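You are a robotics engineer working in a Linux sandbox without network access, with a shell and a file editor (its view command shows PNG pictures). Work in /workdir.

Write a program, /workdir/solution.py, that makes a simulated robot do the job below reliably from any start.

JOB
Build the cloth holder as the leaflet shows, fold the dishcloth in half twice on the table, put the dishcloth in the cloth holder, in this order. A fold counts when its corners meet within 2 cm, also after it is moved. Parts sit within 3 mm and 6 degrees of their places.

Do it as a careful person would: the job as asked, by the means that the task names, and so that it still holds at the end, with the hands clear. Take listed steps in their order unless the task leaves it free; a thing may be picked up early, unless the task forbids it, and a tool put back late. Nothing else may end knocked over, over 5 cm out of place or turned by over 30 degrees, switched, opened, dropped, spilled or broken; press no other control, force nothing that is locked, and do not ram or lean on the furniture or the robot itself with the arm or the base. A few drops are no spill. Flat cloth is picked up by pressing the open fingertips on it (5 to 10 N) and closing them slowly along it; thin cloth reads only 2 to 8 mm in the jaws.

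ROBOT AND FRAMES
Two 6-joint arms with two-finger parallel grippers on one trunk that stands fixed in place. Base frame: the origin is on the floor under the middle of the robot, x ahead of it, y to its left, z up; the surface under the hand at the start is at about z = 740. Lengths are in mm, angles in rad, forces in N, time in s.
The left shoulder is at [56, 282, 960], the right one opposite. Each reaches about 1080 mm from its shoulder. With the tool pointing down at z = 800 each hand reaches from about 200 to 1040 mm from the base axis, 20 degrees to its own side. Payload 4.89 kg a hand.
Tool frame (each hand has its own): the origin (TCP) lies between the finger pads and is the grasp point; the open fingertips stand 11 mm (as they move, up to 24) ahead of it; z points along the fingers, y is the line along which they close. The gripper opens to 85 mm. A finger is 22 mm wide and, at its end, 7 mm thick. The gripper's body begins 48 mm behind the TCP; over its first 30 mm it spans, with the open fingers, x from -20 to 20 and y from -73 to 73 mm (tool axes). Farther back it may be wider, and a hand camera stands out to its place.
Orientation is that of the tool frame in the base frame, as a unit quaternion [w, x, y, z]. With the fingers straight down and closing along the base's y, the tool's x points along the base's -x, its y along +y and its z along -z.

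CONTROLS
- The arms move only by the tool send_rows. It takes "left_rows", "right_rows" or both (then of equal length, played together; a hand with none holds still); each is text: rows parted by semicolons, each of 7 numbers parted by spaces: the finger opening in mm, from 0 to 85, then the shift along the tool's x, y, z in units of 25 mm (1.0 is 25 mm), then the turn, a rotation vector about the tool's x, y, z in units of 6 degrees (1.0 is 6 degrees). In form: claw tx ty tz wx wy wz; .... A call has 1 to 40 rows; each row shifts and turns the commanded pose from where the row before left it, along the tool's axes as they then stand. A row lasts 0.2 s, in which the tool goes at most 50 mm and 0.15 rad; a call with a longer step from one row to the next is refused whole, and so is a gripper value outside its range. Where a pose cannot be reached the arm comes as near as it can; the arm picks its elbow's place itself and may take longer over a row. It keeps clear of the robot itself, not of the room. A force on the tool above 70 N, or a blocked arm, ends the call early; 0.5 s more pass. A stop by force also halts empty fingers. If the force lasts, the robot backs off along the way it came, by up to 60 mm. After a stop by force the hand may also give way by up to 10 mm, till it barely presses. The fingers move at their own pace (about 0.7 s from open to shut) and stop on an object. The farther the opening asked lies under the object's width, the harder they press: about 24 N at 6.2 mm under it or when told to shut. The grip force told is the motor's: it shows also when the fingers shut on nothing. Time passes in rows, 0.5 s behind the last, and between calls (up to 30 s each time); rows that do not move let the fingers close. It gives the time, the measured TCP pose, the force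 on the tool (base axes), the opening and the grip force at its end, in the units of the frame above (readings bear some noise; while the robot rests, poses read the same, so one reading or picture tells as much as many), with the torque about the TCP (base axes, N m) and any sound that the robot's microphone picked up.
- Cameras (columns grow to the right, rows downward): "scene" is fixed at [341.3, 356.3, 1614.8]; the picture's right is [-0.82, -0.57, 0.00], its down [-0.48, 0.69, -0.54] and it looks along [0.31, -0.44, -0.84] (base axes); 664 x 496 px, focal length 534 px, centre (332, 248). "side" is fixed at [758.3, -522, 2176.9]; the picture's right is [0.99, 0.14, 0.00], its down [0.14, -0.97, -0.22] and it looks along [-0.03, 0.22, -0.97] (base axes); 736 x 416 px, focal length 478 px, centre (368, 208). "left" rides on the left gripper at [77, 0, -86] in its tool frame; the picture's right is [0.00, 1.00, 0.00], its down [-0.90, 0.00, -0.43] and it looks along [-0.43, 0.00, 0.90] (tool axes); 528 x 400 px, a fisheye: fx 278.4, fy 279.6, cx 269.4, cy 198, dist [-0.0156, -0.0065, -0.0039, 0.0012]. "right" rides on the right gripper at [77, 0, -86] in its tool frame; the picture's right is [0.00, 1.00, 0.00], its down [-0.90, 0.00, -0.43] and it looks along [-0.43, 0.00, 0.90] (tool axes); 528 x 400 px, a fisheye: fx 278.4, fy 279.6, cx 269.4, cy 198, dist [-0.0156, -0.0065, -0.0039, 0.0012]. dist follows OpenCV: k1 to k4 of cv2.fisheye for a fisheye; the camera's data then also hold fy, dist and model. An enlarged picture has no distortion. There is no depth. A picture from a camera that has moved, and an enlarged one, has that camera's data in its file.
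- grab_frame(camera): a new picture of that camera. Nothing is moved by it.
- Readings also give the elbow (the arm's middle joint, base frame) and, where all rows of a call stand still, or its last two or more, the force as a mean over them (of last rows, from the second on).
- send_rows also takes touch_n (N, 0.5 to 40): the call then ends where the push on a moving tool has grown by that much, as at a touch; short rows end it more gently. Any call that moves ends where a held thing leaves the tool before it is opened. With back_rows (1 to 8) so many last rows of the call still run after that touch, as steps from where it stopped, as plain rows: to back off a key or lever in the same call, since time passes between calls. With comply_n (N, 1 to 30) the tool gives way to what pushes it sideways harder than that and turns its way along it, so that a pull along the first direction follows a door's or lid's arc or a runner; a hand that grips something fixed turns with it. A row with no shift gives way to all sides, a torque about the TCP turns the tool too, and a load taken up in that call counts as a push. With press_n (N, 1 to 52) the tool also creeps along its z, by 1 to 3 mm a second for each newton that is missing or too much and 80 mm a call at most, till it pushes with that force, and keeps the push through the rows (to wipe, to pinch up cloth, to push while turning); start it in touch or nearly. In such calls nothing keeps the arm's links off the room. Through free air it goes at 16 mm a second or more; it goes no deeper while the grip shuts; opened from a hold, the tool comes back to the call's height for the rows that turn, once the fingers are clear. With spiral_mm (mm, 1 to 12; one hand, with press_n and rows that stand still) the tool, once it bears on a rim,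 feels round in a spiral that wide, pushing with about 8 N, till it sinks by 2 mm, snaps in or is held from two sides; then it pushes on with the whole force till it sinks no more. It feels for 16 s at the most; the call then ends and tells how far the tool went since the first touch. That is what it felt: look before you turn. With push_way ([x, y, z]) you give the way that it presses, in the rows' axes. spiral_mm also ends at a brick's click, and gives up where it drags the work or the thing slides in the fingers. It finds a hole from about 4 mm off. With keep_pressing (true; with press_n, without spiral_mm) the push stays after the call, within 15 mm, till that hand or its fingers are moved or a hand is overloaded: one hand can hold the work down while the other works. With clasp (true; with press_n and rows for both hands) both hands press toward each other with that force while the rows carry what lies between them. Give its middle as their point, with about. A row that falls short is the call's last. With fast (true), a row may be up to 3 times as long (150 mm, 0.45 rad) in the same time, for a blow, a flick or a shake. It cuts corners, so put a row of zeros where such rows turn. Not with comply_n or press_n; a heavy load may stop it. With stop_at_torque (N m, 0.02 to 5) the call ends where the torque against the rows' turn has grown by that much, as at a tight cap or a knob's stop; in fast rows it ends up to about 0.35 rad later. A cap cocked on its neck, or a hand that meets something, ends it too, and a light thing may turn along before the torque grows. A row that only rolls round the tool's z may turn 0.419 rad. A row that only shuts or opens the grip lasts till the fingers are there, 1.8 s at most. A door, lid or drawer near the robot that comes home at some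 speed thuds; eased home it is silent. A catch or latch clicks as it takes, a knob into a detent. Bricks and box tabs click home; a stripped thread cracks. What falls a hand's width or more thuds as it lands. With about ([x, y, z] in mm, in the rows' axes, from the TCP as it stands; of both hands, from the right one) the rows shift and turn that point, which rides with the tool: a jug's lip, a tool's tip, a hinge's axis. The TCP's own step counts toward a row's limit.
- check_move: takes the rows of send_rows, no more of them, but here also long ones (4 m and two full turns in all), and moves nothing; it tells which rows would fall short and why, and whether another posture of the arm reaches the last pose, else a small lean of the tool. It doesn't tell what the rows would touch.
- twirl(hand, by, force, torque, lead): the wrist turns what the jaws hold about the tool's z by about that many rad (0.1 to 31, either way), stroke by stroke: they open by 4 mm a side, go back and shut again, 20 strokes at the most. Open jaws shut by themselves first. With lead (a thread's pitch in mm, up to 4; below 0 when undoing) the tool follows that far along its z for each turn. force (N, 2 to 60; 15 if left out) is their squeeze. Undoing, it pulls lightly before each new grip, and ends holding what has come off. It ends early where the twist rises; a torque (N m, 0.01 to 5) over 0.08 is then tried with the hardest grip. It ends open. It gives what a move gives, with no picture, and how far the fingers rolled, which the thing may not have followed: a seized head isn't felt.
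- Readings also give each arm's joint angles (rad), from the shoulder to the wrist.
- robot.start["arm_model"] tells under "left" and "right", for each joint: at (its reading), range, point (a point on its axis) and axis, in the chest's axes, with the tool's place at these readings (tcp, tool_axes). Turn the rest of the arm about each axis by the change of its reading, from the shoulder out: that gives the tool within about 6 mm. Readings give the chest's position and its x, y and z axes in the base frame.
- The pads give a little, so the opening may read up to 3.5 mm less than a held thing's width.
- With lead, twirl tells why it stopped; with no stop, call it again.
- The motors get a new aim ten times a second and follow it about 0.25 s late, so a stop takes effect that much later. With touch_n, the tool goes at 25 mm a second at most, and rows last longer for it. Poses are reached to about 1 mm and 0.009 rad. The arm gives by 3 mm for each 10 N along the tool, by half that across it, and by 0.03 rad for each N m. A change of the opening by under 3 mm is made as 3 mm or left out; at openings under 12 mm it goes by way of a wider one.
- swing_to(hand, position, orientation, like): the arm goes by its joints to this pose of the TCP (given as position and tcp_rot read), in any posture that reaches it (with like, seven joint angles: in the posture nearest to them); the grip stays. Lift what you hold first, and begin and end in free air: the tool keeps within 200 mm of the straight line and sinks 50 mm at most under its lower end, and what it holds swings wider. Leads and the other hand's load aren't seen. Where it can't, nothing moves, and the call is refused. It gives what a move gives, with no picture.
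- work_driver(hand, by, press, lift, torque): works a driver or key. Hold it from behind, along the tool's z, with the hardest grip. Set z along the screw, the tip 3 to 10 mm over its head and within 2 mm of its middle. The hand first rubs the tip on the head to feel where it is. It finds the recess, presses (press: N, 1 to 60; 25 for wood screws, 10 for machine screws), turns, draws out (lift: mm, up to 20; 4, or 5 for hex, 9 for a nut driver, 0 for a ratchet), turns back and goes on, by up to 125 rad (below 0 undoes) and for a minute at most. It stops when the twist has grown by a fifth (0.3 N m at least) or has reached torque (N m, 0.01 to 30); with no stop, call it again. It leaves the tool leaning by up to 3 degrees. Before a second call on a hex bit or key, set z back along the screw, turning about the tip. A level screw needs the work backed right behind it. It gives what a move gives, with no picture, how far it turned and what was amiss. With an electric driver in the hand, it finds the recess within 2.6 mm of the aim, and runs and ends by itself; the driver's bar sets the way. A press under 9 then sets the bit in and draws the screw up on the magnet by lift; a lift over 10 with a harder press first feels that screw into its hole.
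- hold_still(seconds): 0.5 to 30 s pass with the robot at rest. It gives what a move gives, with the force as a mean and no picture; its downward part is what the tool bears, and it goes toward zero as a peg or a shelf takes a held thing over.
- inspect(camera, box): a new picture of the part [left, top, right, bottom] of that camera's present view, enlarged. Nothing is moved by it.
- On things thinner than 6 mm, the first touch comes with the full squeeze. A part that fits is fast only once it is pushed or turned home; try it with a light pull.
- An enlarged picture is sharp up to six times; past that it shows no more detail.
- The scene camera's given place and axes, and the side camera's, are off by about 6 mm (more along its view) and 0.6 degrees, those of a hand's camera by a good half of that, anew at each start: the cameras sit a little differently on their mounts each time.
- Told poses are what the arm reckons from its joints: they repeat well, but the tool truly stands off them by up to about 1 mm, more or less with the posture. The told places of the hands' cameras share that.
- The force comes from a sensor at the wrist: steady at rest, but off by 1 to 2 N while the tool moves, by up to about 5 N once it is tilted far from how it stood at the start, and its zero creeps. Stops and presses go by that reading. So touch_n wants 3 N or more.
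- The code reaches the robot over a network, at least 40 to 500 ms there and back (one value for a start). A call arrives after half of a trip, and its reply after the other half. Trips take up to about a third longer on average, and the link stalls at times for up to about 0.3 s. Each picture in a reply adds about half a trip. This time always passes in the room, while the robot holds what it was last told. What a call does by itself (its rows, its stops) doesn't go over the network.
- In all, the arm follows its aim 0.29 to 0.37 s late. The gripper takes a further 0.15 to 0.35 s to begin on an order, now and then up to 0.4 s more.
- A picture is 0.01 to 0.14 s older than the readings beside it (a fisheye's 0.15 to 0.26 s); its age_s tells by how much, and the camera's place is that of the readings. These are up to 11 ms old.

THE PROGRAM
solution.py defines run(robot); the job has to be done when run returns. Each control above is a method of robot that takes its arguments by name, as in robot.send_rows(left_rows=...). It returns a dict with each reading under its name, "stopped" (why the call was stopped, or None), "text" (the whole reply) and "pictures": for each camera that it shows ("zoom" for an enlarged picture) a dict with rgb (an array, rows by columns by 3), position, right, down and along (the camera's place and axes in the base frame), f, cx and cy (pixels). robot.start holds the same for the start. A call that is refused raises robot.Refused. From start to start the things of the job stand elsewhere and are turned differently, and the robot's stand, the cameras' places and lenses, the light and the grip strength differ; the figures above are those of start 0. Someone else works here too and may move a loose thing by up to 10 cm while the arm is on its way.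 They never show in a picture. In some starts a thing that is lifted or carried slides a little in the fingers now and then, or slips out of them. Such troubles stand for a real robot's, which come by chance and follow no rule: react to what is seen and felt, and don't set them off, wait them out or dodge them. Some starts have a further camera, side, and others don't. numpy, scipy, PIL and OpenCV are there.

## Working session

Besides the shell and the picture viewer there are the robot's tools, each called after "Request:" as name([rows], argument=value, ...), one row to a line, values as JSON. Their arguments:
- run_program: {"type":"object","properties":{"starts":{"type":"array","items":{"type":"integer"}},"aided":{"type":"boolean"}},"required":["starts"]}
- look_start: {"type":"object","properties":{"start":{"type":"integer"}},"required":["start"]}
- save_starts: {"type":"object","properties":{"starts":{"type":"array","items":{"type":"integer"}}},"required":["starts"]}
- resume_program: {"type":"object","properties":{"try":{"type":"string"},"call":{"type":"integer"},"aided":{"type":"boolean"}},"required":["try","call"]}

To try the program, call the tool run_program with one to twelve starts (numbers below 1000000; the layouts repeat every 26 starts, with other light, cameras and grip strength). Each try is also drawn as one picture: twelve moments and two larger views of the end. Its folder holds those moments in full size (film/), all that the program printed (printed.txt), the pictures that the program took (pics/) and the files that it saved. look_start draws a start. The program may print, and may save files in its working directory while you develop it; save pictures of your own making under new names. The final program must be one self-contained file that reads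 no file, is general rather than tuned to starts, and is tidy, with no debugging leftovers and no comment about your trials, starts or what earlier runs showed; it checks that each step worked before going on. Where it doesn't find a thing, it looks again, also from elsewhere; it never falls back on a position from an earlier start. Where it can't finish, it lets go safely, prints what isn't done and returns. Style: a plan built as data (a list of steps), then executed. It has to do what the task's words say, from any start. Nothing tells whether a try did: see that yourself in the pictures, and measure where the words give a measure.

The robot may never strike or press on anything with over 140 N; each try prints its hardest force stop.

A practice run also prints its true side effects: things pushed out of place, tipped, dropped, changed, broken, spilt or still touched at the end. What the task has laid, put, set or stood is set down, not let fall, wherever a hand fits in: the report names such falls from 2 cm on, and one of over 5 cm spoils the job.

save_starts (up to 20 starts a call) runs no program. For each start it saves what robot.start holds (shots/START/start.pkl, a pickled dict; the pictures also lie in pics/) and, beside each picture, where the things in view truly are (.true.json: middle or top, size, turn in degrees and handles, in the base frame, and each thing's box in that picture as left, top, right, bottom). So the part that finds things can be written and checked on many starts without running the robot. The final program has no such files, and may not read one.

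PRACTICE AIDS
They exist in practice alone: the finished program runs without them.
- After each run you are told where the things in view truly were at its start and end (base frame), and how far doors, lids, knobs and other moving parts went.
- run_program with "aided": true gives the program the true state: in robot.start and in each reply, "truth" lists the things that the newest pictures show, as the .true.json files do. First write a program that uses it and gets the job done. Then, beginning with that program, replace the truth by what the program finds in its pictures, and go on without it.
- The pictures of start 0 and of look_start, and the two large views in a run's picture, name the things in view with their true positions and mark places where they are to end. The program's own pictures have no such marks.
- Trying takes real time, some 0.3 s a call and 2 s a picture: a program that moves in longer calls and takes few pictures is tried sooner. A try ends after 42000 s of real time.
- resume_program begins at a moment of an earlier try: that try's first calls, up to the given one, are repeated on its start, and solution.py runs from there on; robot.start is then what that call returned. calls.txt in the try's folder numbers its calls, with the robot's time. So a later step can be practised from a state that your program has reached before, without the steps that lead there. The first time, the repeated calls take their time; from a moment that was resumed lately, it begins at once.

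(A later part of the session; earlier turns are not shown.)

View /workdir/view/a.png

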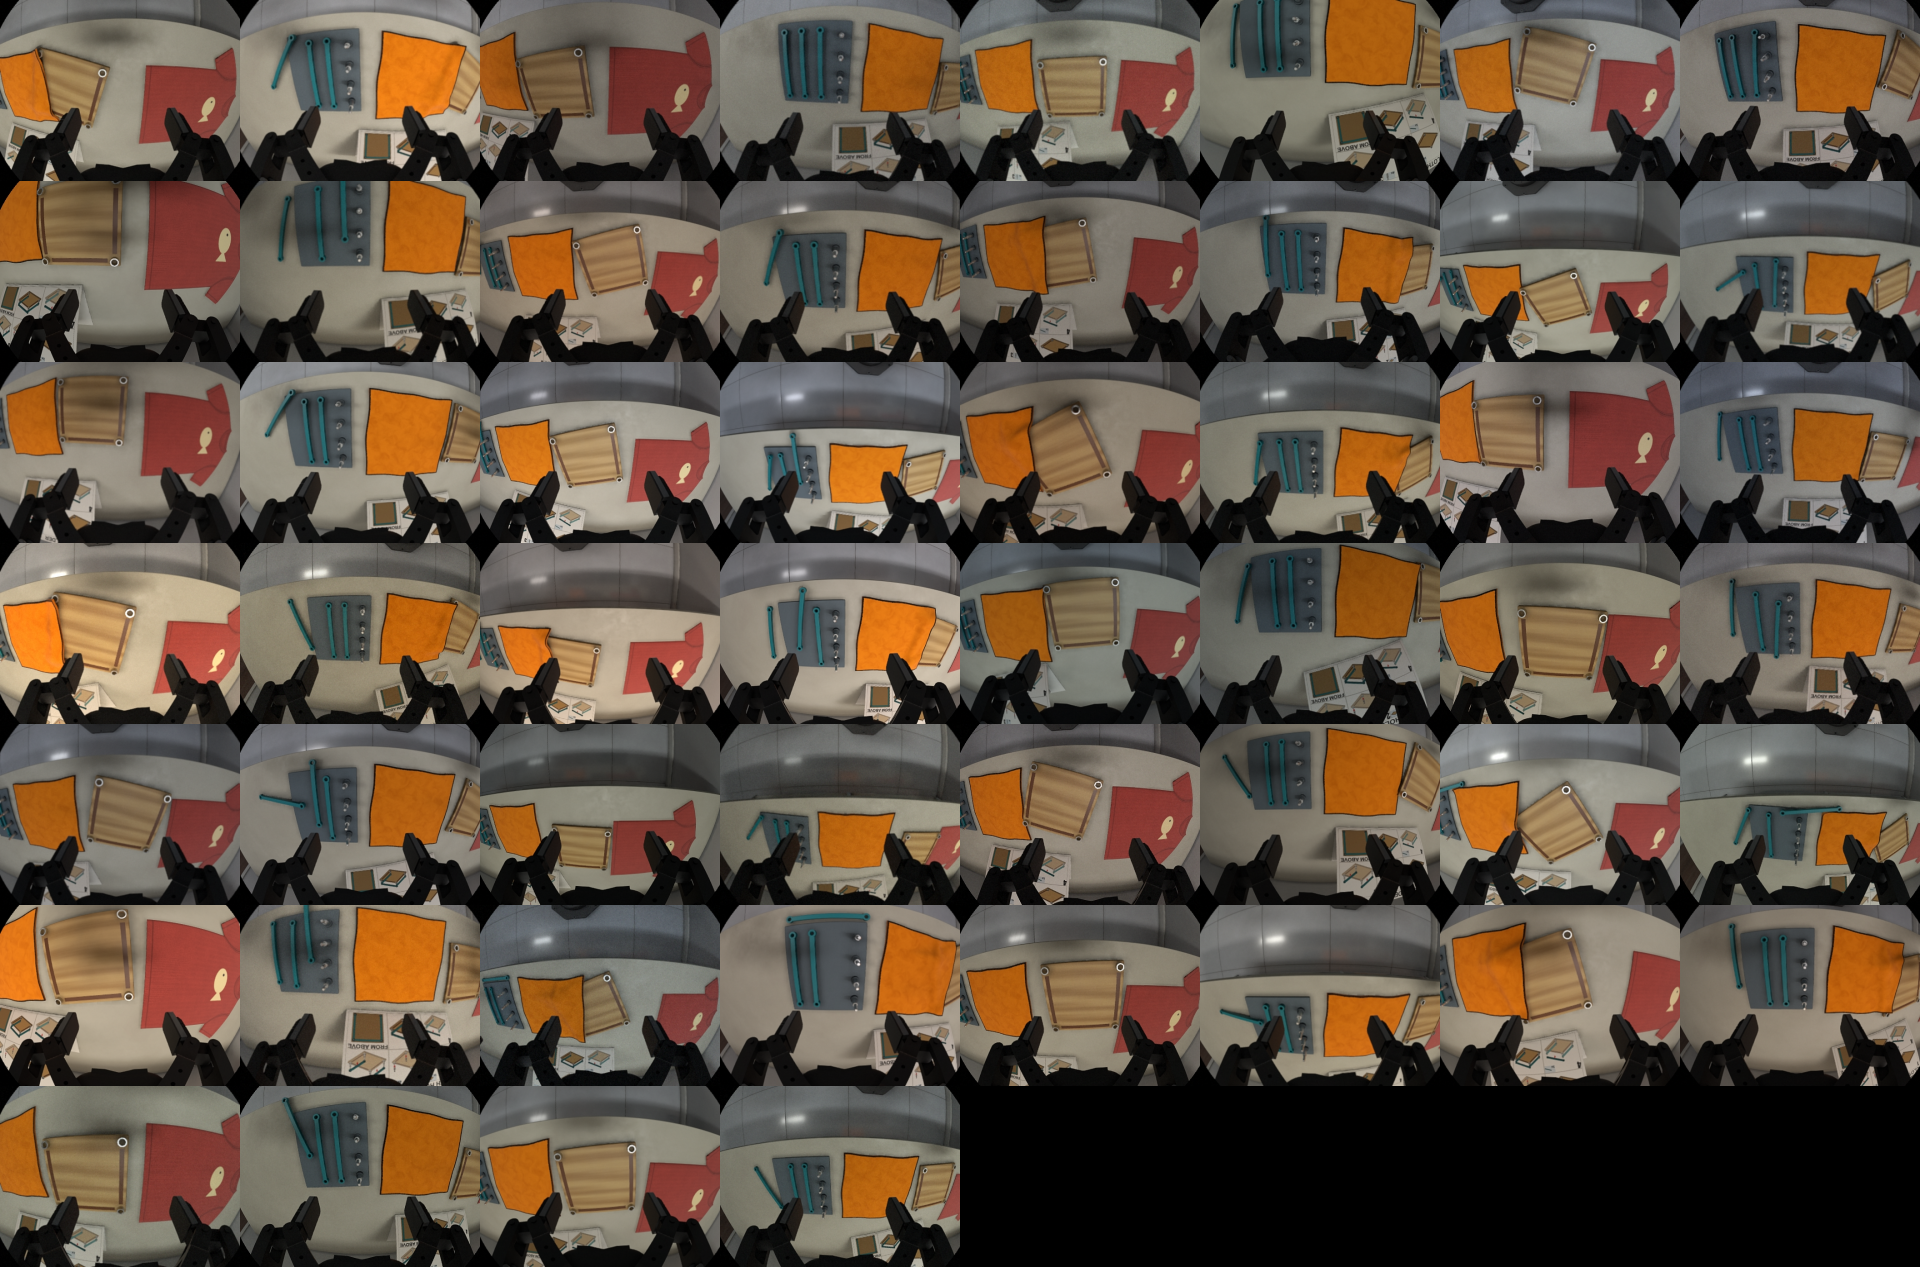

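```bash
cd /workdir && mkdir -p dev/src && python3 -c "
import pickle
d=pickle.load(open('shots/3/start.pkl','rb')); print(d['arm_model']['left']); print([k for k in d])" && cat > dev/src/a_core.py <<'E'
"""Builds the cloth holder, folds the dishcloth in half twice and lays it in the holder.

Everything is found with the two hand cameras. Lengths are in mm and angles in rad, in the base frame.
"""
import cv2
import numpy as np
from scipy.optimize import least_squares
from scipy.spatial.transform import Rotation

HANDS = ('left', 'right')
UP = np.array([0.0, 0.0, 1.0])
TABLE = 740.0
TRAVEL = TABLE + 150        # TCP height at which an empty hand clears the parts
WRIST_TO_TCP = 242.0
WRIST_REACH = 892.0         # safe distance of the wrist from the arm's first joint
FINGER_LINE = 0.06          # slope of the camera ray below which the fingers hide the view
SIGHT = 0.12                # angle from the tool's z to the middle of the free view


class Trouble(Exception):
    """A step went wrong; another attempt may mend it."""


# ---------------------------------------------------------------- geometry

def turn(rotvec):
    return Rotation.from_rotvec(rotvec).as_matrix()


def heading(angle):
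    return np.array([np.cos(angle), np.sin(angle), 0.0])


def bearing(vector):
    return np.arctan2(vector[1], vector[0])


def unit(vector):
    return vector / np.linalg.norm(vector, axis=-1, keepdims=True)


def at_height(point, z):
    return np.array([point[0], point[1], z])


def flat_distance(a, b):
    return np.hypot(a[0] - b[0], a[1] - b[1])


def wrap(angle, period=2 * np.pi):
    return (angle + period / 2) % period - period / 2


def pointing_down(yaw=0.0, lean=0.0, toward=0.0):
    """Tool axes with the fingers down, turned by yaw, their tips then leant toward a bearing."""
    return turn(lean * heading(toward - np.pi / 2)) @ turn(yaw * UP) @ np.diag([-1.0, 1.0, -1.0])


def tip_ahead(opening):
    """How far the fingertips stand ahead of the TCP."""
    return np.interp(opening, [0, 14, 36, 50, 70, 85], [24, 23.6, 21, 18.5, 15, 11])


# ---------------------------------------------------------------- pictures

class View:
    """A picture with its camera; mount is the shift and turn by which the camera sits off its told pose."""

    def __init__(self, picture, mount):
        self.lens = picture
        self.rgb = np.asarray(picture['rgb'], np.float32)
        self.told = np.array(picture['position'], float)
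        self.axes = np.column_stack([picture['right'], picture['down'], picture['along']])
        self.mount = mount

    @property
    def eye(self):
        return self.told + self.axes @ self.mount[:3]

    def local(self, points, mount=None):
        mount = self.mount if mount is None else mount
        return ((points - self.told) @ self.axes - mount[:3]) @ turn(mount[3:])

    def pixels(self, local):
        x, y, z = np.moveaxis(local, -1, 0)
        lens = self.lens
        if lens.get('model') == 'fisheye':
            radius = np.hypot(x, y) + 1e-9
            angle = np.minimum(np.arctan2(radius, z), 1.5)
            scale = angle * np.polyval([*lens['dist'][::-1], 1], angle ** 2) / radius
        else:
            scale = 1 / np.maximum(z, 1e-3)
        return lens['cx'] + lens['f'] * x * scale, lens['cy'] + lens.get('fy', lens['f']) * y * scale

    def sample(self, points, past_fingers=False):
        """The colours at a grid of points in the room, and which of these points are in free view."""
        local = self.local(points)
        u, v = self.pixels(local)
        height, width = self.rgb.shape[:2]
        seen = (u > 1) & (u < width - 2) & (v > 1) & (v < height - 2)
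        seen &= local[..., 2] > 0.55 * np.linalg.norm(local, axis=-1)
        if not past_fingers:
            seen &= local[..., 1] < FINGER_LINE * local[..., 2]
        return cv2.remap(self.rgb, np.float32(u - 0.5), np.float32(v - 0.5), cv2.INTER_LINEAR), seen


# ---------------------------------------------------------------- the robot

class Arms:
    """Moves the hands through poses of the base frame and takes pictures with their cameras."""

    def __init__(self, robot):
        self.robot = robot
        self.reading = robot.start
        self.claw = {hand: 85.0 for hand in HANDS}
        self.mount = {hand: np.zeros(6) for hand in HANDS}
        self.first_view, self.camera, self.shoulder = {}, {}, {}
        for hand in HANDS:
            view = self.first_view[hand] = View(robot.start['pictures'][hand], self.mount[hand])
            position, axes = self.pose(hand)
            self.camera[hand] = axes.T @ (view.told - position), axes.T @ view.axes
            self.shoulder[hand] = np.array([60.0, 420.0 if hand == 'left' else -420.0, 960.0])

    def pose(self, hand):
        w, x, y, z = self.reading[hand + '_tcp_rot']
        return np.array(self.reading[hand + '_position'], float), Rotation.from_quat([x, y, z, w]).as_matrix()

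    def position(self, hand):
        return self.pose(hand)[0]

    def width(self, hand):
        return self.reading[hand + '_width']

    def slack(self, hand, position, axes):
        """How much reach the arm has to spare at a pose."""
        return WRIST_REACH - np.linalg.norm(position - WRIST_TO_TCP * axes[:, 2] - self.shoulder[hand])

    def rows(self, hand, track):
        position, axes = self.pose(hand)
        rows = []
        for next_position, next_axes, claw in track:
            shift = axes.T @ (next_position - position) / 25
            twist = Rotation.from_matrix(axes.T @ next_axes).as_rotvec() / np.radians(6)
            rows.append(' '.join('%.5f' % value for value in (claw, *shift, *twist)))
            position, axes = next_position, next_axes
        return ';'.join(rows)

    def play(self, tracks, **options):
        """Plays (position, axes, opening) rows for one hand or both; tells whether they ran unstopped."""
        for first in range(0, max(map(len, tracks.values())), 40):
            parts = {hand: track[first:first + 40] for hand, track in tracks.items()}
            rows = {hand + '_rows': self.rows(hand, part) for hand, part in parts.items()}
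            self.reading = self.robot.send_rows(**rows, **options)
            self.claw.update({hand: part[-1][2] for hand, part in parts.items()})
            if self.reading['stopped']:
                return False
        return True

    def tracks(self, ways, step, claw=None):
        """Rows that lead each hand straight from one (position, axes) of its way to the next."""
        here = {hand: self.pose(hand) for hand in ways}
        tracks = {hand: [] for hand in ways}
        for goals in zip(*ways.values()):
            legs = {hand: (goal[0] - here[hand][0], Rotation.from_matrix(here[hand][1].T @ goal[1]).as_rotvec())
                    for hand, goal in zip(ways, goals)}
            count = 1 + int(max(max(np.linalg.norm(shift) / step, np.linalg.norm(twist) / 0.14)
                                for shift, twist in legs.values()))
            for hand, (shift, twist) in legs.items():
                opening = self.claw[hand] if claw is None else claw
                tracks[hand] += [(here[hand][0] + t * shift, here[hand][1] @ turn(t * twist), opening)
                                 for t in np.arange(1, count + 1) / count]
            here = dict(zip(ways, goals))
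        return tracks

    def follow(self, ways, step=45, claw=None):
        """Leads the hands along their ways through free air and makes sure that they arrive."""
        if not self.play(self.tracks(ways, step, claw)):
            raise Trouble('a move was stopped: %s' % self.reading['stopped'])
        for hand, way in ways.items():
            if np.linalg.norm(self.position(hand) - way[-1][0]) > 8:
                raise Trouble('the %s hand did not reach its place' % hand)

    def move(self, hand, position, axes=None, **options):
        self.follow({hand: [(position, self.pose(hand)[1] if axes is None else axes)]}, **options)

    def way_over(self, hand, position, axes, height=TRAVEL):
        """A way that rises to a height, crosses and sinks; the wrist turns by way of its rest position."""
        here, here_axes = self.pose(hand)
        start = at_height(here, max(here[2], height))
        end = at_height(position, max(position[2], height))
        yaws = [wrap(bearing(a[:, 1] + np.cross(a[:, 0], UP)) - np.pi / 2) for a in (here_axes, axes)]
        if abs(yaws[1] - yaws[0]) > 2.5:
            halfway = pointing_down(np.mean(yaws))
        else:
            halfway = here_axes @ turn(Rotation.from_matrix(here_axes.T @ axes).as_rotvec() / 2)
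        return [(start, here_axes), ((start + end) / 2, halfway), (end, axes), (position, axes)]

    def travel(self, hand, position, axes, height=TRAVEL, **options):
        self.follow({hand: self.way_over(hand, position, axes, height)}, **options)

    def lower(self, hand, goal, axes=None, force=5):
        """Feels its way to a position; tells whether it touched something on the way."""
        way = {hand: [(goal, self.pose(hand)[1] if axes is None else axes)]}
        return not self.play(self.tracks(way, 3), touch_n=force)

    def grip(self, hands, openings, **options):
        return self.play({hand: [(*self.pose(hand), opening) for opening in openings] for hand in hands}, **options)

    def snap(self, hand, target=None, radius=None):
        """The whole picture of a hand's camera, or an enlarged one of a target."""
        if target is None:
            return View(self.robot.grab_frame(camera=hand)['pictures'][hand], self.mount[hand])
        position, axes = self.pose(hand)
        place, camera_axes = self.camera[hand]
        whole = self.first_view[hand]
        local = ((target - position) @ axes - place) @ camera_axes
        size = np.array(whole.rgb.shape[1::-1])
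        middle = np.clip(whole.pixels(local), 20, size - 20)
        half = whole.lens['f'] * np.arctan(radius / np.linalg.norm(local))
        box = [int(value) for value in (*np.maximum(middle - half, 0), *np.minimum(middle + half, size))]
        return View(self.robot.inspect(camera=hand, box=box)['pictures']['zoom'], self.mount[hand])

    def viewpoint(self, hand, target, distance, yaw=0.0, slant=0.0):
        """A pose that puts the target in the middle of the free view, as steep as the arm's reach allows."""
        sight = np.array([-np.sin(SIGHT), 0, np.cos(SIGHT)])
        outward = bearing(target - self.shoulder[hand])
        for lean in np.arange(0, 0.9, 0.05):
            axes = turn(lean * heading(outward - np.pi / 2)) @ pointing_down(yaw, slant, yaw)
            position = target - axes @ (self.camera[hand][0] + distance * sight)
            if self.slack(hand, position, axes) > 10:
                break
        return position, axes

    def look(self, hand, target, radius, distance, yaw=0.0, slant=0.0):
        self.travel(hand, *self.viewpoint(hand, target, distance, yaw, slant))
        return self.snap(hand, target, radius) if radius else self.snap(hand)
E
cat > dev/tap.py <<'E'


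# ---- dev-only logging
import pickle as _pk, time as _tm
np.set_printoptions(precision=1, suppress=True, linewidth=200)
class Tap:
    def __init__(s, robot):
        s._r=robot; s.start=robot.start; s.Refused=robot.Refused; s._f=open('log.pkl','wb'); s.n=0; s.truth=robot.start.get('truth'); s.tag=''; s._t=_tm.time()
        s._put('start',{},robot.start)
    def _put(s,name,k,o):
        d={a:b for a,b in o.items() if a!='pictures'}
        d['pictures']={c:{a:b for a,b in p.items() if a!='rgb'} for c,p in (o.get('pictures') or {}).items()}
        _pk.dump(dict(n=s.n,name=name,args=k,reply=d,tag=s.tag,wall=_tm.time()-s._t),s._f); s._f.flush()
    def note(s,tag,data):
        _pk.dump(dict(n=s.n,name='note',tag=tag,data=data),s._f); s._f.flush()
    def true(s,name): return [t for t in (s.truth or []) if t['name']==name and 'centre' in t]
    def __getattr__(s,name):
        f=getattr(s._r,name)
        def g(**k):
            o=f(**k); s.n+=1; s._put(name,k,o)
            if o.get('truth'): s.truth=o['truth']
            return o
        return g
E
cat > dev/e12.py <<'E'
def run(robot):
    r=Tap(robot); a=Arms(r)
    def cen(n): return [np.array(t['centre']) for t in r.true(n)]
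    c=cen('dishcloth')[0]
    a.follow({'left':[a.viewpoint('left',c+[0,230,0],480)],'right':[a.viewpoint('right',c-[0,300,0],480)]})
    r.tag='over'; a.snap('left'); a.snap('right')
    b=cen('cloth holder')[0]; B=np.mean(cen('holder rail'),0)
    r.tag='calib'
    for yaw,d,sl in((0,380,0),(1.3,300,.25),(-1.3,300,.25)):
        a.follow({'left':a.way_over('left',*a.viewpoint('left',b,d,yaw,sl)),'right':a.way_over('right',*a.viewpoint('right',B,d,yaw,sl))})
        a.snap('left',b,170); a.snap('right',B,180)
    a.move('left',np.array([550,600,1050.]),pointing_down())
    h='right'; R=pointing_down()
    def near(n,P): return min(r.true(n),key=lambda t:np.linalg.norm(t['centre']-P))
    def safe(f):
        try: f()
        except Trouble as e:
            print(r.n,r.tag,e); a.grip([h],[40]); r.tag='lost'; a.look(h,at_height(a.position(h),745),150,300)
    P0=sorted(cen('corner post'),key=lambda p:p[0])
    r.tag='posts'; a.look(h,np.mean(P0,0),140,280,0,.3);  a.look(h,np.mean(P0,0),140,280,1.3,.3)
    def post(i):
        P=np.array(near('corner post',P0[i])['centre']); r.tag='post'
        a.travel(h,at_height(P-[30,0,0],880),R,claw=40); a.snap(h,P,50)
        P=np.array(near('corner post',P0[i])['centre'])
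        a.follow({h:[(at_height(P,860),R),(P+[0,0,10],R)]},step=25); a.grip([h],[0]); r.tag='carry'
        Q=c+[-90+60*i,-60+40*(i%2),0]
        a.follow({h:[(at_height(P,825),R),(at_height(Q,825),R)]},step=35)
        a.snap(h,a.position(h)-[0,0,10],45)
        a.follow({h:[(at_height(Q+[0,60,0],825),R),(at_height(Q,800),R)]},step=35)
        r.tag='set'
        if i<3: a.lower(h,at_height(Q,780))
        else: a.move(h,at_height(Q,820),pointing_down(0,.2,1))
        a.grip([h],[40])
    for i in range(4): safe(lambda:post(i))
    r.tag='oncloth'; a.look(h,c+[0,-40,30],140,280,0,.3);  a.look(h,c+[0,-40,30],140,280,1.3,.3)
    def rail(i):
        t=near('holder rail',T[i]); r.tag='rail'; ang=wrap(np.radians(t['yaw']+90),np.pi); a.look(h,np.array(t['centre']),130,300,ang)
        t=near('holder rail',T[i]); ang=wrap(np.radians(t['yaw']+90),np.pi); P=np.array(t['centre']); R=pointing_down(ang)
        a.travel(h,P+[0,0,20],R,claw=36,step=30); a.grip([h],[0]); r.tag='railcarry'
        Q=at_height(P+[0,-80,0],850)
        a.follow({h:[(at_height(P,850),R),(Q,R)]},step=35); a.snap(h)
        a.follow({h:[(at_height(P,850),R),(P+[0,0,26],R)]},step=35); r.tag='set'; a.lower(h,P+[0,0,15]); a.grip([h],[36])
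    T=sorted(cen('holder rail'),key=lambda p:p[1])
    for i in range(2): safe(lambda:rail(i))
    a.move(h,a.position(h)+[0,0,150]); print(r.n,_tm.time()-r._t)
E
cat dev/src/a_core.py dev/tap.py dev/e12.py > solution.py; df -h /workdir | tail -1
```

```text
{'at': [-0.15743, -0.09268, 0.0, 1.83696, 1.74149, 1.57115, -0.15568], 'range': [[-2.96706, 2.96706], [-1.65806, 1.95477], [0.0, 0.0], [0.03491, 2.86234], [-1.15192, 4.76475], [-2.96706, 2.96706], [-3.05433, 3.05433]], 'point': [[60.0, 420.0, 0.0], [81.6, 283.7, 0.0], [81.6, 283.7, 0.0], [22.2, 406.9, 423.2], [403.6, 467.5, 355.5], [423.5, 342.0, 355.5], [522.0, 357.7, 255.3]], 'axis': [[0.0, 0.0, -1.0], [-0.1568, 0.9876, 0.0], [0.0, 0.0, 0.0], [-0.1568, 0.9876, 0.0], [0.1568, -0.9876, 0.0], [0.9876, 0.1568, -0.0028], [0.0028, 0.0001, 1.0]], 'slides': [False, False, False, False, False, False, False], 'tcp': [521.6, 357.7, 113.2], 'tool_axes': [[-1.0, -0.0017, 0.0028], [-0.0017, 1.0, -0.0001], [-0.0028, -0.0001, -1.0]]}
['stopped', 'text', 'time_s', 'left_position', 'left_tcp_rot', 'left_wrist_force', 'left_ft_torque', 'left_width', 'left_finger_force', 'left_joint angles', 'left_elbow', 'right_position', 'right_tcp_rot', 'right_wrist_force', 'right_ft_torque', 'right_width', 'right_finger_force', 'right_joint angles', 'right_elbow', 'chest position', 'chest axes', 'pictures', 'arm_model']
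/dev/vda        252G  1.7G   80G   3% /
```

Request:
run_program(starts=[26,35,40,45,49,33,43,44], aided=true)

```text
start 26: the program ran to its end; ended at 127 s after 76 calls; force stops 0; side effects: none; picture: runs/017_start26/film.png
truly, at the start (base frame, mm): cloth holder middle [757.0, 80.0, 754.0], turned -109.0 degrees; corner post middle [640.0, -364.0, 784.0], turned -89.0 degrees; corner post middle [700.0, -363.0, 784.0], turned -89.0 degrees; corner post middle [760.0, -362.0, 784.0], turned -89.0 degrees; corner post middle [820.0, -361.0, 784.0], turned -89.0 degrees; holder rail middle [686.0, -599.0, 754.0], turned 52.0 degrees; holder rail middle [732.0, -477.0, 757.0], turned -89.0 degrees; holder rail middle [731.0, -422.0, 757.0], turned -89.0 degrees; dishcloth middle [756.0, -130.0, 748.0], its own corners [[605.0, 18.0, 783.0], [600.0, -272.0, 745.0], [903.0, -279.0, 743.0], [896.0, 17.0, 743.0]], 99% lying open; table top [945.0, -140.0, 740.0], turned 90.0 degrees; cloth holder top [757.0, 80.0, 754.0], turned -109.0 degrees; rail board middle [732.0, -447.0, 750.0], turned -89.0 degrees; red t-shirt middle [845.0, 567.0, 742.0], its own corners (two of the hem, then the upper outer ends) [[678.0, 335.0, 742.0], [1011.0, 335.0, 742.0], [1097.0, 681.0, 743.0], [592.0, 681.0, 743.0]], the middle of its top edge [845.0, 769.0, 742.0], 100% lying open
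truly, at the end (base frame, mm): cloth holder middle [757.0, 80.0, 754.0], turned -109.0 degrees; corner post middle [627.0, -216.0, 752.0], turned -52.0 degrees; corner post middle [700.0, -169.0, 751.0], turned -57.0 degrees; corner post middle [783.0, -193.0, 779.0], turned -87.0 degrees; corner post middle [809.0, -165.0, 752.0], turned -63.0 degrees; holder rail middle [686.0, -599.0, 754.0], turned 52.0 degrees; holder rail middle [733.0, -478.0, 757.0], turned -89.0 degrees; holder rail middle [731.0, -422.0, 757.0], turned -89.0 degrees; dishcloth middle [756.0, -130.0, 748.0], its own corners [[605.0, 18.0, 783.0], [600.0, -272.0, 745.0], [903.0, -279.0, 743.0], [896.0, 17.0, 743.0]], 99% lying open; table top [945.0, -140.0, 740.0], turned 90.0 degrees; cloth holder top [757.0, 80.0, 754.0], turned -109.0 degrees; rail board middle [732.0, -447.0, 750.0], turned -89.0 degrees; red t-shirt middle [845.0, 567.0, 742.0], its own corners (two of the hem, then the upper outer ends) [[678.0, 335.0, 742.0], [1011.0, 335.0, 742.0], [1097.0, 681.0, 743.0], [592.0, 681.0, 743.0]], the middle of its top edge [845.0, 769.0, 742.0], 100% lying open
76 122.3687744140625

start 35: the program ran to its end; ended at 121 s after 76 calls; force stops 0; side effects: none; picture: runs/017_start35/film.png
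truly, at the start (base frame, mm): cloth holder middle [759.0, 161.0, 754.0], turned -79.0 degrees; corner post middle [655.0, -355.0, 784.0], turned -90.0 degrees; corner post middle [715.0, -355.0, 784.0], turned -90.0 degrees; corner post middle [775.0, -355.0, 784.0], turned -90.0 degrees; corner post middle [835.0, -355.0, 784.0], turned -90.0 degrees; holder rail middle [742.0, -557.0, 757.0], turned -113.0 degrees; holder rail middle [745.0, -470.0, 757.0], turned -90.0 degrees; holder rail middle [668.0, -405.0, 757.0], turned 89.0 degrees; dishcloth middle [756.0, -131.0, 743.0], its own corners [[601.0, 27.0, 743.0], [599.0, -275.0, 745.0], [902.0, -283.0, 743.0], [904.0, 20.0, 743.0]], 100% lying open; table top [945.0, -140.0, 740.0], turned 90.0 degrees; cloth holder top [759.0, 161.0, 754.0], turned -79.0 degrees; rail board middle [745.0, -440.0, 750.0], turned -90.0 degrees
truly, at the end (base frame, mm): cloth holder middle [759.0, 161.0, 754.0], turned -79.0 degrees; corner post middle [630.0, -192.0, 751.0], turned -86.0 degrees; corner post middle [726.0, -151.0, 779.0], turned -90.0 degrees; corner post middle [821.0, -199.0, 751.0], turned -101.0 degrees; corner post middle [843.0, -143.0, 751.0], turned -39.0 degrees; holder rail middle [743.0, -559.0, 756.0], turned -114.0 degrees; holder rail middle [745.0, -470.0, 757.0], turned -90.0 degrees; holder rail middle [668.0, -405.0, 757.0], turned 89.0 degrees; dishcloth middle [756.0, -131.0, 743.0], its own corners [[601.0, 27.0, 743.0], [599.0, -275.0, 745.0], [902.0, -283.0, 743.0], [904.0, 20.0, 743.0]], 100% lying open; table top [945.0, -140.0, 740.0], turned 90.0 degrees; cloth holder top [759.0, 161.0, 754.0], turned -79.0 degrees; rail board middle [745.0, -440.0, 750.0], turned -90.0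 degrees; red t-shirt middle [845.0, 567.0, 742.0], its own corners (two of the hem, then the upper outer ends) [[678.0, 335.0, 742.0], [1011.0, 335.0, 742.0], [1097.0, 681.0, 743.0], [592.0, 681.0, 743.0]], the middle of its top edge [845.0, 769.0, 742.0], 100% lying open
76 118.27748584747314

start 40: the program ran to its end; ended at 114 s after 76 calls; force stops 0; side effects: none; picture: runs/017_start40/film.png
truly, at the start (base frame, mm): cloth holder middle [607.0, 98.0, 754.0], turned -84.0 degrees; corner post middle [555.0, -405.0, 784.0], turned -90.0 degrees; corner post middle [615.0, -405.0, 784.0], turned -90.0 degrees; corner post middle [675.0, -405.0, 784.0], turned -90.0 degrees; corner post middle [735.0, -405.0, 784.0], turned -90.0 degrees; holder rail middle [635.0, -653.0, 752.0], turned -114.0 degrees; holder rail middle [645.0, -520.0, 757.0], turned -90.0 degrees; holder rail middle [645.0, -465.0, 757.0], turned -90.0 degrees; dishcloth middle [655.0, -179.0, 743.0], its own corners [[502.0, -25.0, 757.0], [497.0, -321.0, 745.0], [800.0, -332.0, 743.0], [803.0, -30.0, 743.0]], 100% lying open; table top [845.0, -190.0, 740.0], turned 90.0 degrees; cloth holder top [607.0, 98.0, 754.0], turned -84.0 degrees; rail board middle [645.0, -490.0, 750.0], turned -90.0 degrees; cloth holder leaflet middle [977.0, -221.0, 873.0], turned -69.0 degrees
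truly, at the end (base frame, mm): cloth holder middle [607.0, 98.0, 754.0], turned -84.0 degrees; corner post middle [526.0, -257.0, 752.0], turned -67.0 degrees; corner post middle [598.0, -226.0, 751.0], turned -46.0 degrees; corner post middle [727.0, -239.0, 751.0], turned -92.0 degrees; corner post middle [729.0, -207.0, 751.0], turned -43.0 degrees; holder rail middle [575.0, -713.0, 747.0], turned -141.0 degrees; holder rail middle [646.0, -520.0, 757.0], turned -90.0 degrees; holder rail middle [645.0, -465.0, 757.0], turned -90.0 degrees; dishcloth middle [655.0, -179.0, 743.0], its own corners [[502.0, -25.0, 757.0], [497.0, -321.0, 745.0], [800.0, -332.0, 743.0], [803.0, -30.0, 743.0]], 100% lying open; table top [845.0, -190.0, 740.0], turned 90.0 degrees; cloth holder top [607.0, 98.0, 754.0], turned -84.0 degrees; rail board middle [645.0, -490.0, 750.0], turned -90.0 degrees; red t-shirt middle [745.0, 516.0, 742.0], its own corners (two of the hem, then the upper outer ends) [[578.0, 285.0, 742.0], [911.0, 285.0, 742.0], [997.0, 631.0, 743.0], [493.0, 631.0, 743.0]], the middle of its top edge [745.0, 719.0, 742.0], 100% lying open
76 112.82083773612976

start 45: the program ran to its end; ended at 121 s after 76 calls; force stops 0; side effects: none; picture: runs/017_start45/film.png
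truly, at the start (base frame, mm): cloth holder middle [827.0, 192.0, 754.0], turned -56.0 degrees; corner post middle [687.0, -307.0, 784.0], turned -95.0 degrees; corner post middle [747.0, -312.0, 784.0], turned -95.0 degrees; corner post middle [807.0, -317.0, 784.0], turned -95.0 degrees; corner post middle [867.0, -323.0, 784.0], turned -95.0 degrees; holder rail middle [729.0, -557.0, 753.0], turned -123.0 degrees; holder rail middle [767.0, -429.0, 757.0], turned -95.0 degrees; holder rail middle [647.0, -262.0, 756.0], turned 2.0 degrees; dishcloth middle [805.0, -80.0, 745.0], its own corners [[657.0, 80.0, 743.0], [655.0, -219.0, 759.0], [952.0, -230.0, 743.0], [947.0, 72.0, 743.0]], 100% lying open; table top [995.0, -90.0, 740.0], turned 90.0 degrees; cloth holder top [827.0, 192.0, 754.0], turned -56.0 degrees; rail board middle [770.0, -400.0, 750.0], turned -95.0 degrees
truly, at the end (base frame, mm): cloth holder middle [827.0, 192.0, 754.0], turned -56.0 degrees; corner post middle [751.0, -155.0, 751.0], turned -109.0 degrees; corner post middle [742.0, -120.0, 752.0], turned -64.0 degrees; corner post middle [874.0, -138.0, 751.0], turned -85.0 degrees; corner post middle [861.0, -109.0, 751.0], turned -61.0 degrees; holder rail middle [729.0, -557.0, 753.0], turned -123.0 degrees; holder rail middle [767.0, -429.0, 757.0], turned -95.0 degrees; holder rail middle [647.0, -262.0, 756.0], turned 2.0 degrees; dishcloth middle [805.0, -80.0, 745.0], its own corners [[657.0, 80.0, 743.0], [655.0, -219.0, 759.0], [952.0, -230.0, 743.0], [947.0, 72.0, 743.0]], 100% lying open; table top [995.0, -90.0, 740.0], turned 90.0 degrees; cloth holder top [827.0, 192.0, 754.0], turned -56.0 degrees; rail board middle [770.0, -400.0, 750.0], turned -95.0 degrees
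76 137.7409656047821

start 49: the program ran to its end; ended at 109 s after 75 calls; force stops 0; side effects: none; picture: runs/017_start49/film.png
truly, at the start (base frame, mm): cloth holder middle [680.0, 167.0, 754.0], turned -72.0 degrees; corner post middle [555.0, -255.0, 784.0], turned -90.0 degrees; corner post middle [615.0, -255.0, 784.0], turned -90.0 degrees; corner post middle [675.0, -255.0, 784.0], turned -90.0 degrees; corner post middle [735.0, -255.0, 784.0], turned -90.0 degrees; holder rail middle [584.0, -484.0, 747.0], turned -89.0 degrees; holder rail middle [645.0, -370.0, 757.0], turned -90.0 degrees; holder rail middle [645.0, -315.0, 757.0], turned -90.0 degrees; dishcloth middle [656.0, -29.0, 748.0], its own corners [[508.0, 126.0, 743.0], [498.0, -170.0, 745.0], [800.0, -180.0, 743.0], [799.0, 115.0, 775.0]], 100% lying open; table top [845.0, -40.0, 740.0], turned 90.0 degrees; cloth holder top [680.0, 167.0, 754.0], turned -72.0 degrees; rail board middle [645.0, -340.0, 750.0], turned -90.0 degrees
truly, at the end (base frame, mm): cloth holder middle [680.0, 167.0, 754.0], turned -72.0 degrees; corner post middle [592.0, -159.0, 752.0], turned 133.0 degrees; corner post middle [667.0, -53.0, 751.0], turned -93.0 degrees; corner post middle [714.0, -52.0, 752.0], turned -22.0 degrees; corner post middle [735.0, -73.0, 752.0], turned 152.0 degrees; holder rail middle [584.0, -484.0, 747.0], turned -89.0 degrees; holder rail middle [645.0, -370.0, 757.0], turned -90.0 degrees; holder rail middle [645.0, -315.0, 757.0], turned -90.0 degrees; dishcloth middle [656.0, -29.0, 748.0], its own corners [[509.0, 126.0, 743.0], [498.0, -168.0, 745.0], [800.0, -180.0, 743.0], [798.0, 115.0, 775.0]], 99% lying open; table top [845.0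, -40.0, 740.0], turned 90.0 degrees; cloth holder top [680.0, 167.0, 754.0], turned -72.0 degrees; rail board middle [645.0, -340.0, 750.0], turned -90.0 degrees; red t-shirt middle [745.0, 667.0, 742.0], its own corners (two of the hem, then the upper outer ends) [[578.0, 435.0, 742.0], [911.0, 435.0, 742.0], [997.0, 781.0, 743.0], [492.0, 781.0, 743.0]], the middle of its top edge [745.0, 869.0, 742.0], 100% lying open
22 carry a move was stopped: stopped in row 5 (right hand): the held thing left the tool; the commanded pose is now the measured one
75 107.605473279953

start 33: the program crashed; ended at 112 s after 71 calls; force stops 0; side effects: none; picture: runs/017_start33/film.png
truly, at the start (base frame, mm): cloth holder middle [769.0, 314.0, 755.0], turned -68.0 degrees; corner post middle [663.0, -203.0, 784.0], turned -93.0 degrees; corner post middle [723.0, -206.0, 784.0], turned -93.0 degrees; corner post middle [783.0, -209.0, 784.0], turned -93.0 degrees; corner post middle [843.0, -211.0, 784.0], turned -93.0 degrees; holder rail middle [720.0, -462.0, 753.0], turned -152.0 degrees; holder rail middle [747.0, -322.0, 757.0], turned -93.0 degrees; holder rail middle [731.0, -247.0, 757.0], turned -98.0 degrees; dishcloth middle [755.0, 19.0, 743.0], its own corners [[601.0, 178.0, 743.0], [598.0, -124.0, 745.0], [902.0, -133.0, 743.0], [902.0, 170.0, 743.0]], 100% lying open; table top [945.0, 10.0, 740.0], turned 90.0 degrees; cloth holder top [769.0, 314.0, 755.0], turned -68.0 degrees; rail board middle [749.0, -292.0, 750.0], turned -93.0 degrees
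truly, at the end (base frame, mm): cloth holder middle [769.0, 314.0, 755.0], turned -68.0 degrees; corner post middle [706.0, -58.0, 751.0], turned -110.0 degrees; corner post middle [726.0, 35.0, 751.0], turned 7.0 degrees; corner post middle [825.0, -35.0, 751.0], turned -77.0 degrees; corner post middle [804.0, -5.0, 751.0], turned -64.0 degrees; holder rail middle [719.0, -462.0, 753.0], turned -152.0 degrees; holder rail middle [719.0, -335.0, 757.0], turned -93.0 degrees; holder rail middle [731.0, -247.0, 757.0], turned -98.0 degrees; dishcloth middle [755.0, 19.0, 743.0], its own corners [[601.0, 178.0, 743.0], [598.0, -124.0, 745.0], [902.0, -133.0, 743.0], [902.0, 170.0, 743.0]], 100% lying open; table top [945.0, 10.0, 740.0], turned 90.0 degrees; cloth holder top [769.0, 314.0, 755.0], turned -68.0 degrees; rail board middle [749.0, -292.0, 750.0], turned -93.0 degrees; cloth holder leaflet middle [1074.0, -25.0, 873.0], turned -97.0 degrees; red t-shirt middle [845.0, 716.0, 742.0], its own corners (two of the hem, then the upper outer ends) [[678.0, 485.0, 742.0], [1011.0, 485.0, 742.0], [1097.0, 831.0, 743.0], [593.0, 831.0, 743.0]], the middle of its top edge [845.0, 919.0, 742.0], 100% lying open
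69 rail the right hand did not reach its place
Traceback (most recent call last):
  File "solution.py", line 275, in safe
    try: f()
         ~^^
  File "solution.py", line 303, in <lambda>
    for i in range(2): safe(lambda:rail(i))
                                   ~~~~^^^
  File "solution.py", line 298, in rail
    a.travel(h,P+[0,0,20],R,claw=36,step=30); a.grip([h],[0]); r.tag='railcarry'
    ~~~~~~~~^^^^^^^^^^^^^^^^^^^^^^^^^^^^^^^^
  File "solution.py", line 199, in travel
    self.follow({hand: self.way_over(hand, position, axes, height)}, **options)
    ~~~~~~~~~~~^^^^^^^^^^^^^^^^^^^^^^^^^^^^^^^^^^^^^^^^^^^^^^^^^^^^^^^^^^^^^^^^
  File "solution.py", line 181, in follow
    raise Trouble('the %s hand did not reach its place' % hand)
<run_path>.Trouble: the right hand did not reach its place

During handling of the above exception, another exception occurred:

Traceback (most recent call last):
  File "solution.py", line 303, in run
    for i in range(2): safe(lambda:rail(i))
                       ~~~~^^^^^^^^^^^^^^^^
  File "solution.py", line 277, in safe
    print(r.n,r.tag,e); a.grip([h],[40]); r.tag='lost'; a.look(h,at_height(a.position(h),745),150,300)
                                                        ~~~~~~^^^^^^^^^^^^^^^^^^^^^^^^^^^^^^^^^^^^^^^^
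  File "solution.py", line 235, in look
    self.travel(hand, *self.viewpoint(hand, target, distance, yaw, slant))
    ~~~~~~~~~~~^^^^^^^^^^^^^^^^^^^^^^^^^^^^^^^^^^^^^^^^^^^^^^^^^^^^^^^^^^^
  File "solution.py", line 199, in travel
    self.follow({hand: self.way_over(hand, position, axes, height)}, **options)
    ~~~~~~~~~~~^^^^^^^^^^^^^^^^^^^^^^^^^^^^^^^^^^^^^^^^^^^^^^^^^^^^^^^^^^^^^^^^
  File "solution.py", line 181, in follow
    raise Trouble('the %s hand did not reach its place' % hand)
<run_path>.Trouble: the right hand did not reach its place

start 43: the program ran to its end; ended at 119 s after 75 calls; force stops 0; side effects: none; picture: runs/017_start43/film.png
truly, at the start (base frame, mm): cloth holder middle [869.0, 203.0, 754.0], turned -94.0 degrees; corner post middle [712.0, -346.0, 784.0], turned -95.0 degrees; corner post middle [772.0, -352.0, 784.0], turned -95.0 degrees; corner post middle [832.0, -357.0, 784.0], turned -95.0 degrees; corner post middle [891.0, -362.0, 784.0], turned -95.0 degrees; holder rail middle [737.0, -608.0, 753.0], turned -140.0 degrees; holder rail middle [792.0, -469.0, 757.0], turned -95.0 degrees; holder rail middle [796.0, -414.0, 757.0], turned -95.0 degrees; dishcloth middle [806.0, -131.0, 743.0], its own corners [[651.0, 27.0, 743.0], [648.0, -275.0, 745.0], [952.0, -283.0, 743.0], [954.0, 19.0, 743.0]], 100% lying open; table top [995.0, -140.0, 740.0], turned 90.0 degrees; cloth holder top [869.0, 203.0, 754.0], turned -94.0 degrees; rail board middle [794.0, -439.0, 750.0], turned -95.0 degrees
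truly, at the end (base frame, mm): cloth holder middle [869.0, 203.0, 754.0], turned -94.0 degrees; corner post middle [682.0, -168.0, 751.0], turned -130.0 degrees; corner post middle [739.0, -190.0, 751.0], turned -45.0 degrees; corner post middle [878.0, -201.0, 751.0], turned -104.0 degrees; corner post middle [880.0, -157.0, 751.0], turned -40.0 degrees; holder rail middle [739.0, -608.0, 753.0], turned -139.0 degrees; holder rail middle [790.0, -469.0, 757.0], turned -95.0 degrees; holder rail middle [796.0, -414.0, 757.0], turned -95.0 degrees; dishcloth middle [806.0, -131.0, 743.0], its own corners [[651.0, 27.0, 743.0], [648.0, -275.0, 745.0], [952.0, -283.0, 743.0], [954.0, 19.0, 743.0]], 100% lying open; table top [995.0, -140.0, 740.0], turned 90.0 degrees; cloth holder top [869.0, 203.0, 754.0], turned -94.0 degrees; rail board middle [794.0, -439.0, 750.0], turned -95.0 degrees
62 railcarry a move was stopped: stopped in row 5 (right hand): the held thing left the tool; the commanded pose is now the measured one
75 116.05389666557312

start 44: the program ran to its end; ended at 112 s after 76 calls; force stops 0; side effects: none; picture: runs/017_start44/film.png
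truly, at the start (base frame, mm): cloth holder middle [639.0, 103.0, 755.0], turned -107.0 degrees; corner post middle [555.0, -405.0, 784.0], turned -90.0 degrees; corner post middle [615.0, -405.0, 784.0], turned -90.0 degrees; corner post middle [675.0, -405.0, 784.0], turned -90.0 degrees; corner post middle [735.0, -405.0, 784.0], turned -90.0 degrees; holder rail middle [634.0, -672.0, 747.0], turned -57.0 degrees; holder rail middle [645.0, -520.0, 757.0], turned -90.0 degrees; holder rail middle [645.0, -465.0, 757.0], turned -90.0 degrees; dishcloth middle [657.0, -180.0, 743.0], its own corners [[506.0, -21.0, 743.0], [499.0, -323.0, 745.0], [801.0, -332.0, 743.0], [804.0, -30.0, 743.0]], 100% lying open; table top [845.0, -190.0, 740.0], turned 90.0 degrees; cloth holder top [639.0, 103.0, 755.0], turned -107.0 degrees; rail board middle [645.0, -490.0, 750.0], turned -90.0 degrees; cloth holder leaflet middle [963.0, -79.0, 873.0], turned -93.0 degrees; red t-shirt middle [745.0, 516.0, 742.0], its own corners (two of the hem, then the upper outer ends) [[578.0, 285.0, 742.0], [911.0, 285.0, 742.0], [997.0, 631.0, 743.0], [493.0, 631.0, 743.0]], the middle of its top edge [745.0, 719.0, 742.0], 100% lying open
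truly, at the end (base frame, mm): cloth holder middle [639.0, 103.0, 755.0], turned -107.0 degrees; corner post middle [516.0, -248.0, 752.0], turned -77.0 degrees; corner post middle [627.0, -200.0, 779.0], turned -89.0 degrees; corner post middle [731.0, -252.0, 751.0], turned -107.0 degrees; corner post middle [742.0, -192.0, 751.0], turned -43.0 degrees; holder rail middle [635.0, -673.0, 752.0], turned -57.0 degrees; holder rail middle [645.0, -520.0, 757.0], turned -90.0 degrees; holder rail middle [645.0, -465.0, 757.0], turned -90.0 degrees; dishcloth middle [657.0, -180.0, 743.0], its own corners [[506.0, -21.0, 743.0], [499.0, -323.0, 745.0], [801.0, -332.0, 743.0], [804.0, -30.0, 743.0]], 100% lying open; table top [845.0, -190.0, 740.0], turned 90.0 degrees; cloth holder top [639.0, 103.0, 755.0], turned -107.0 degrees; rail board middle [645.0, -490.0, 750.0], turned -90.0 degrees; red t-shirt middle [745.0, 516.0, 742.0], its own corners (two of the hem, then the upper outer ends) [[578.0, 285.0, 742.0], [911.0, 285.0, 742.0], [997.0, 631.0, 743.0], [493.0, 631.0, 743.0]], the middle of its top edge [745.0, 719.0, 742.0], 100% lying open
76 115.72726821899414
```

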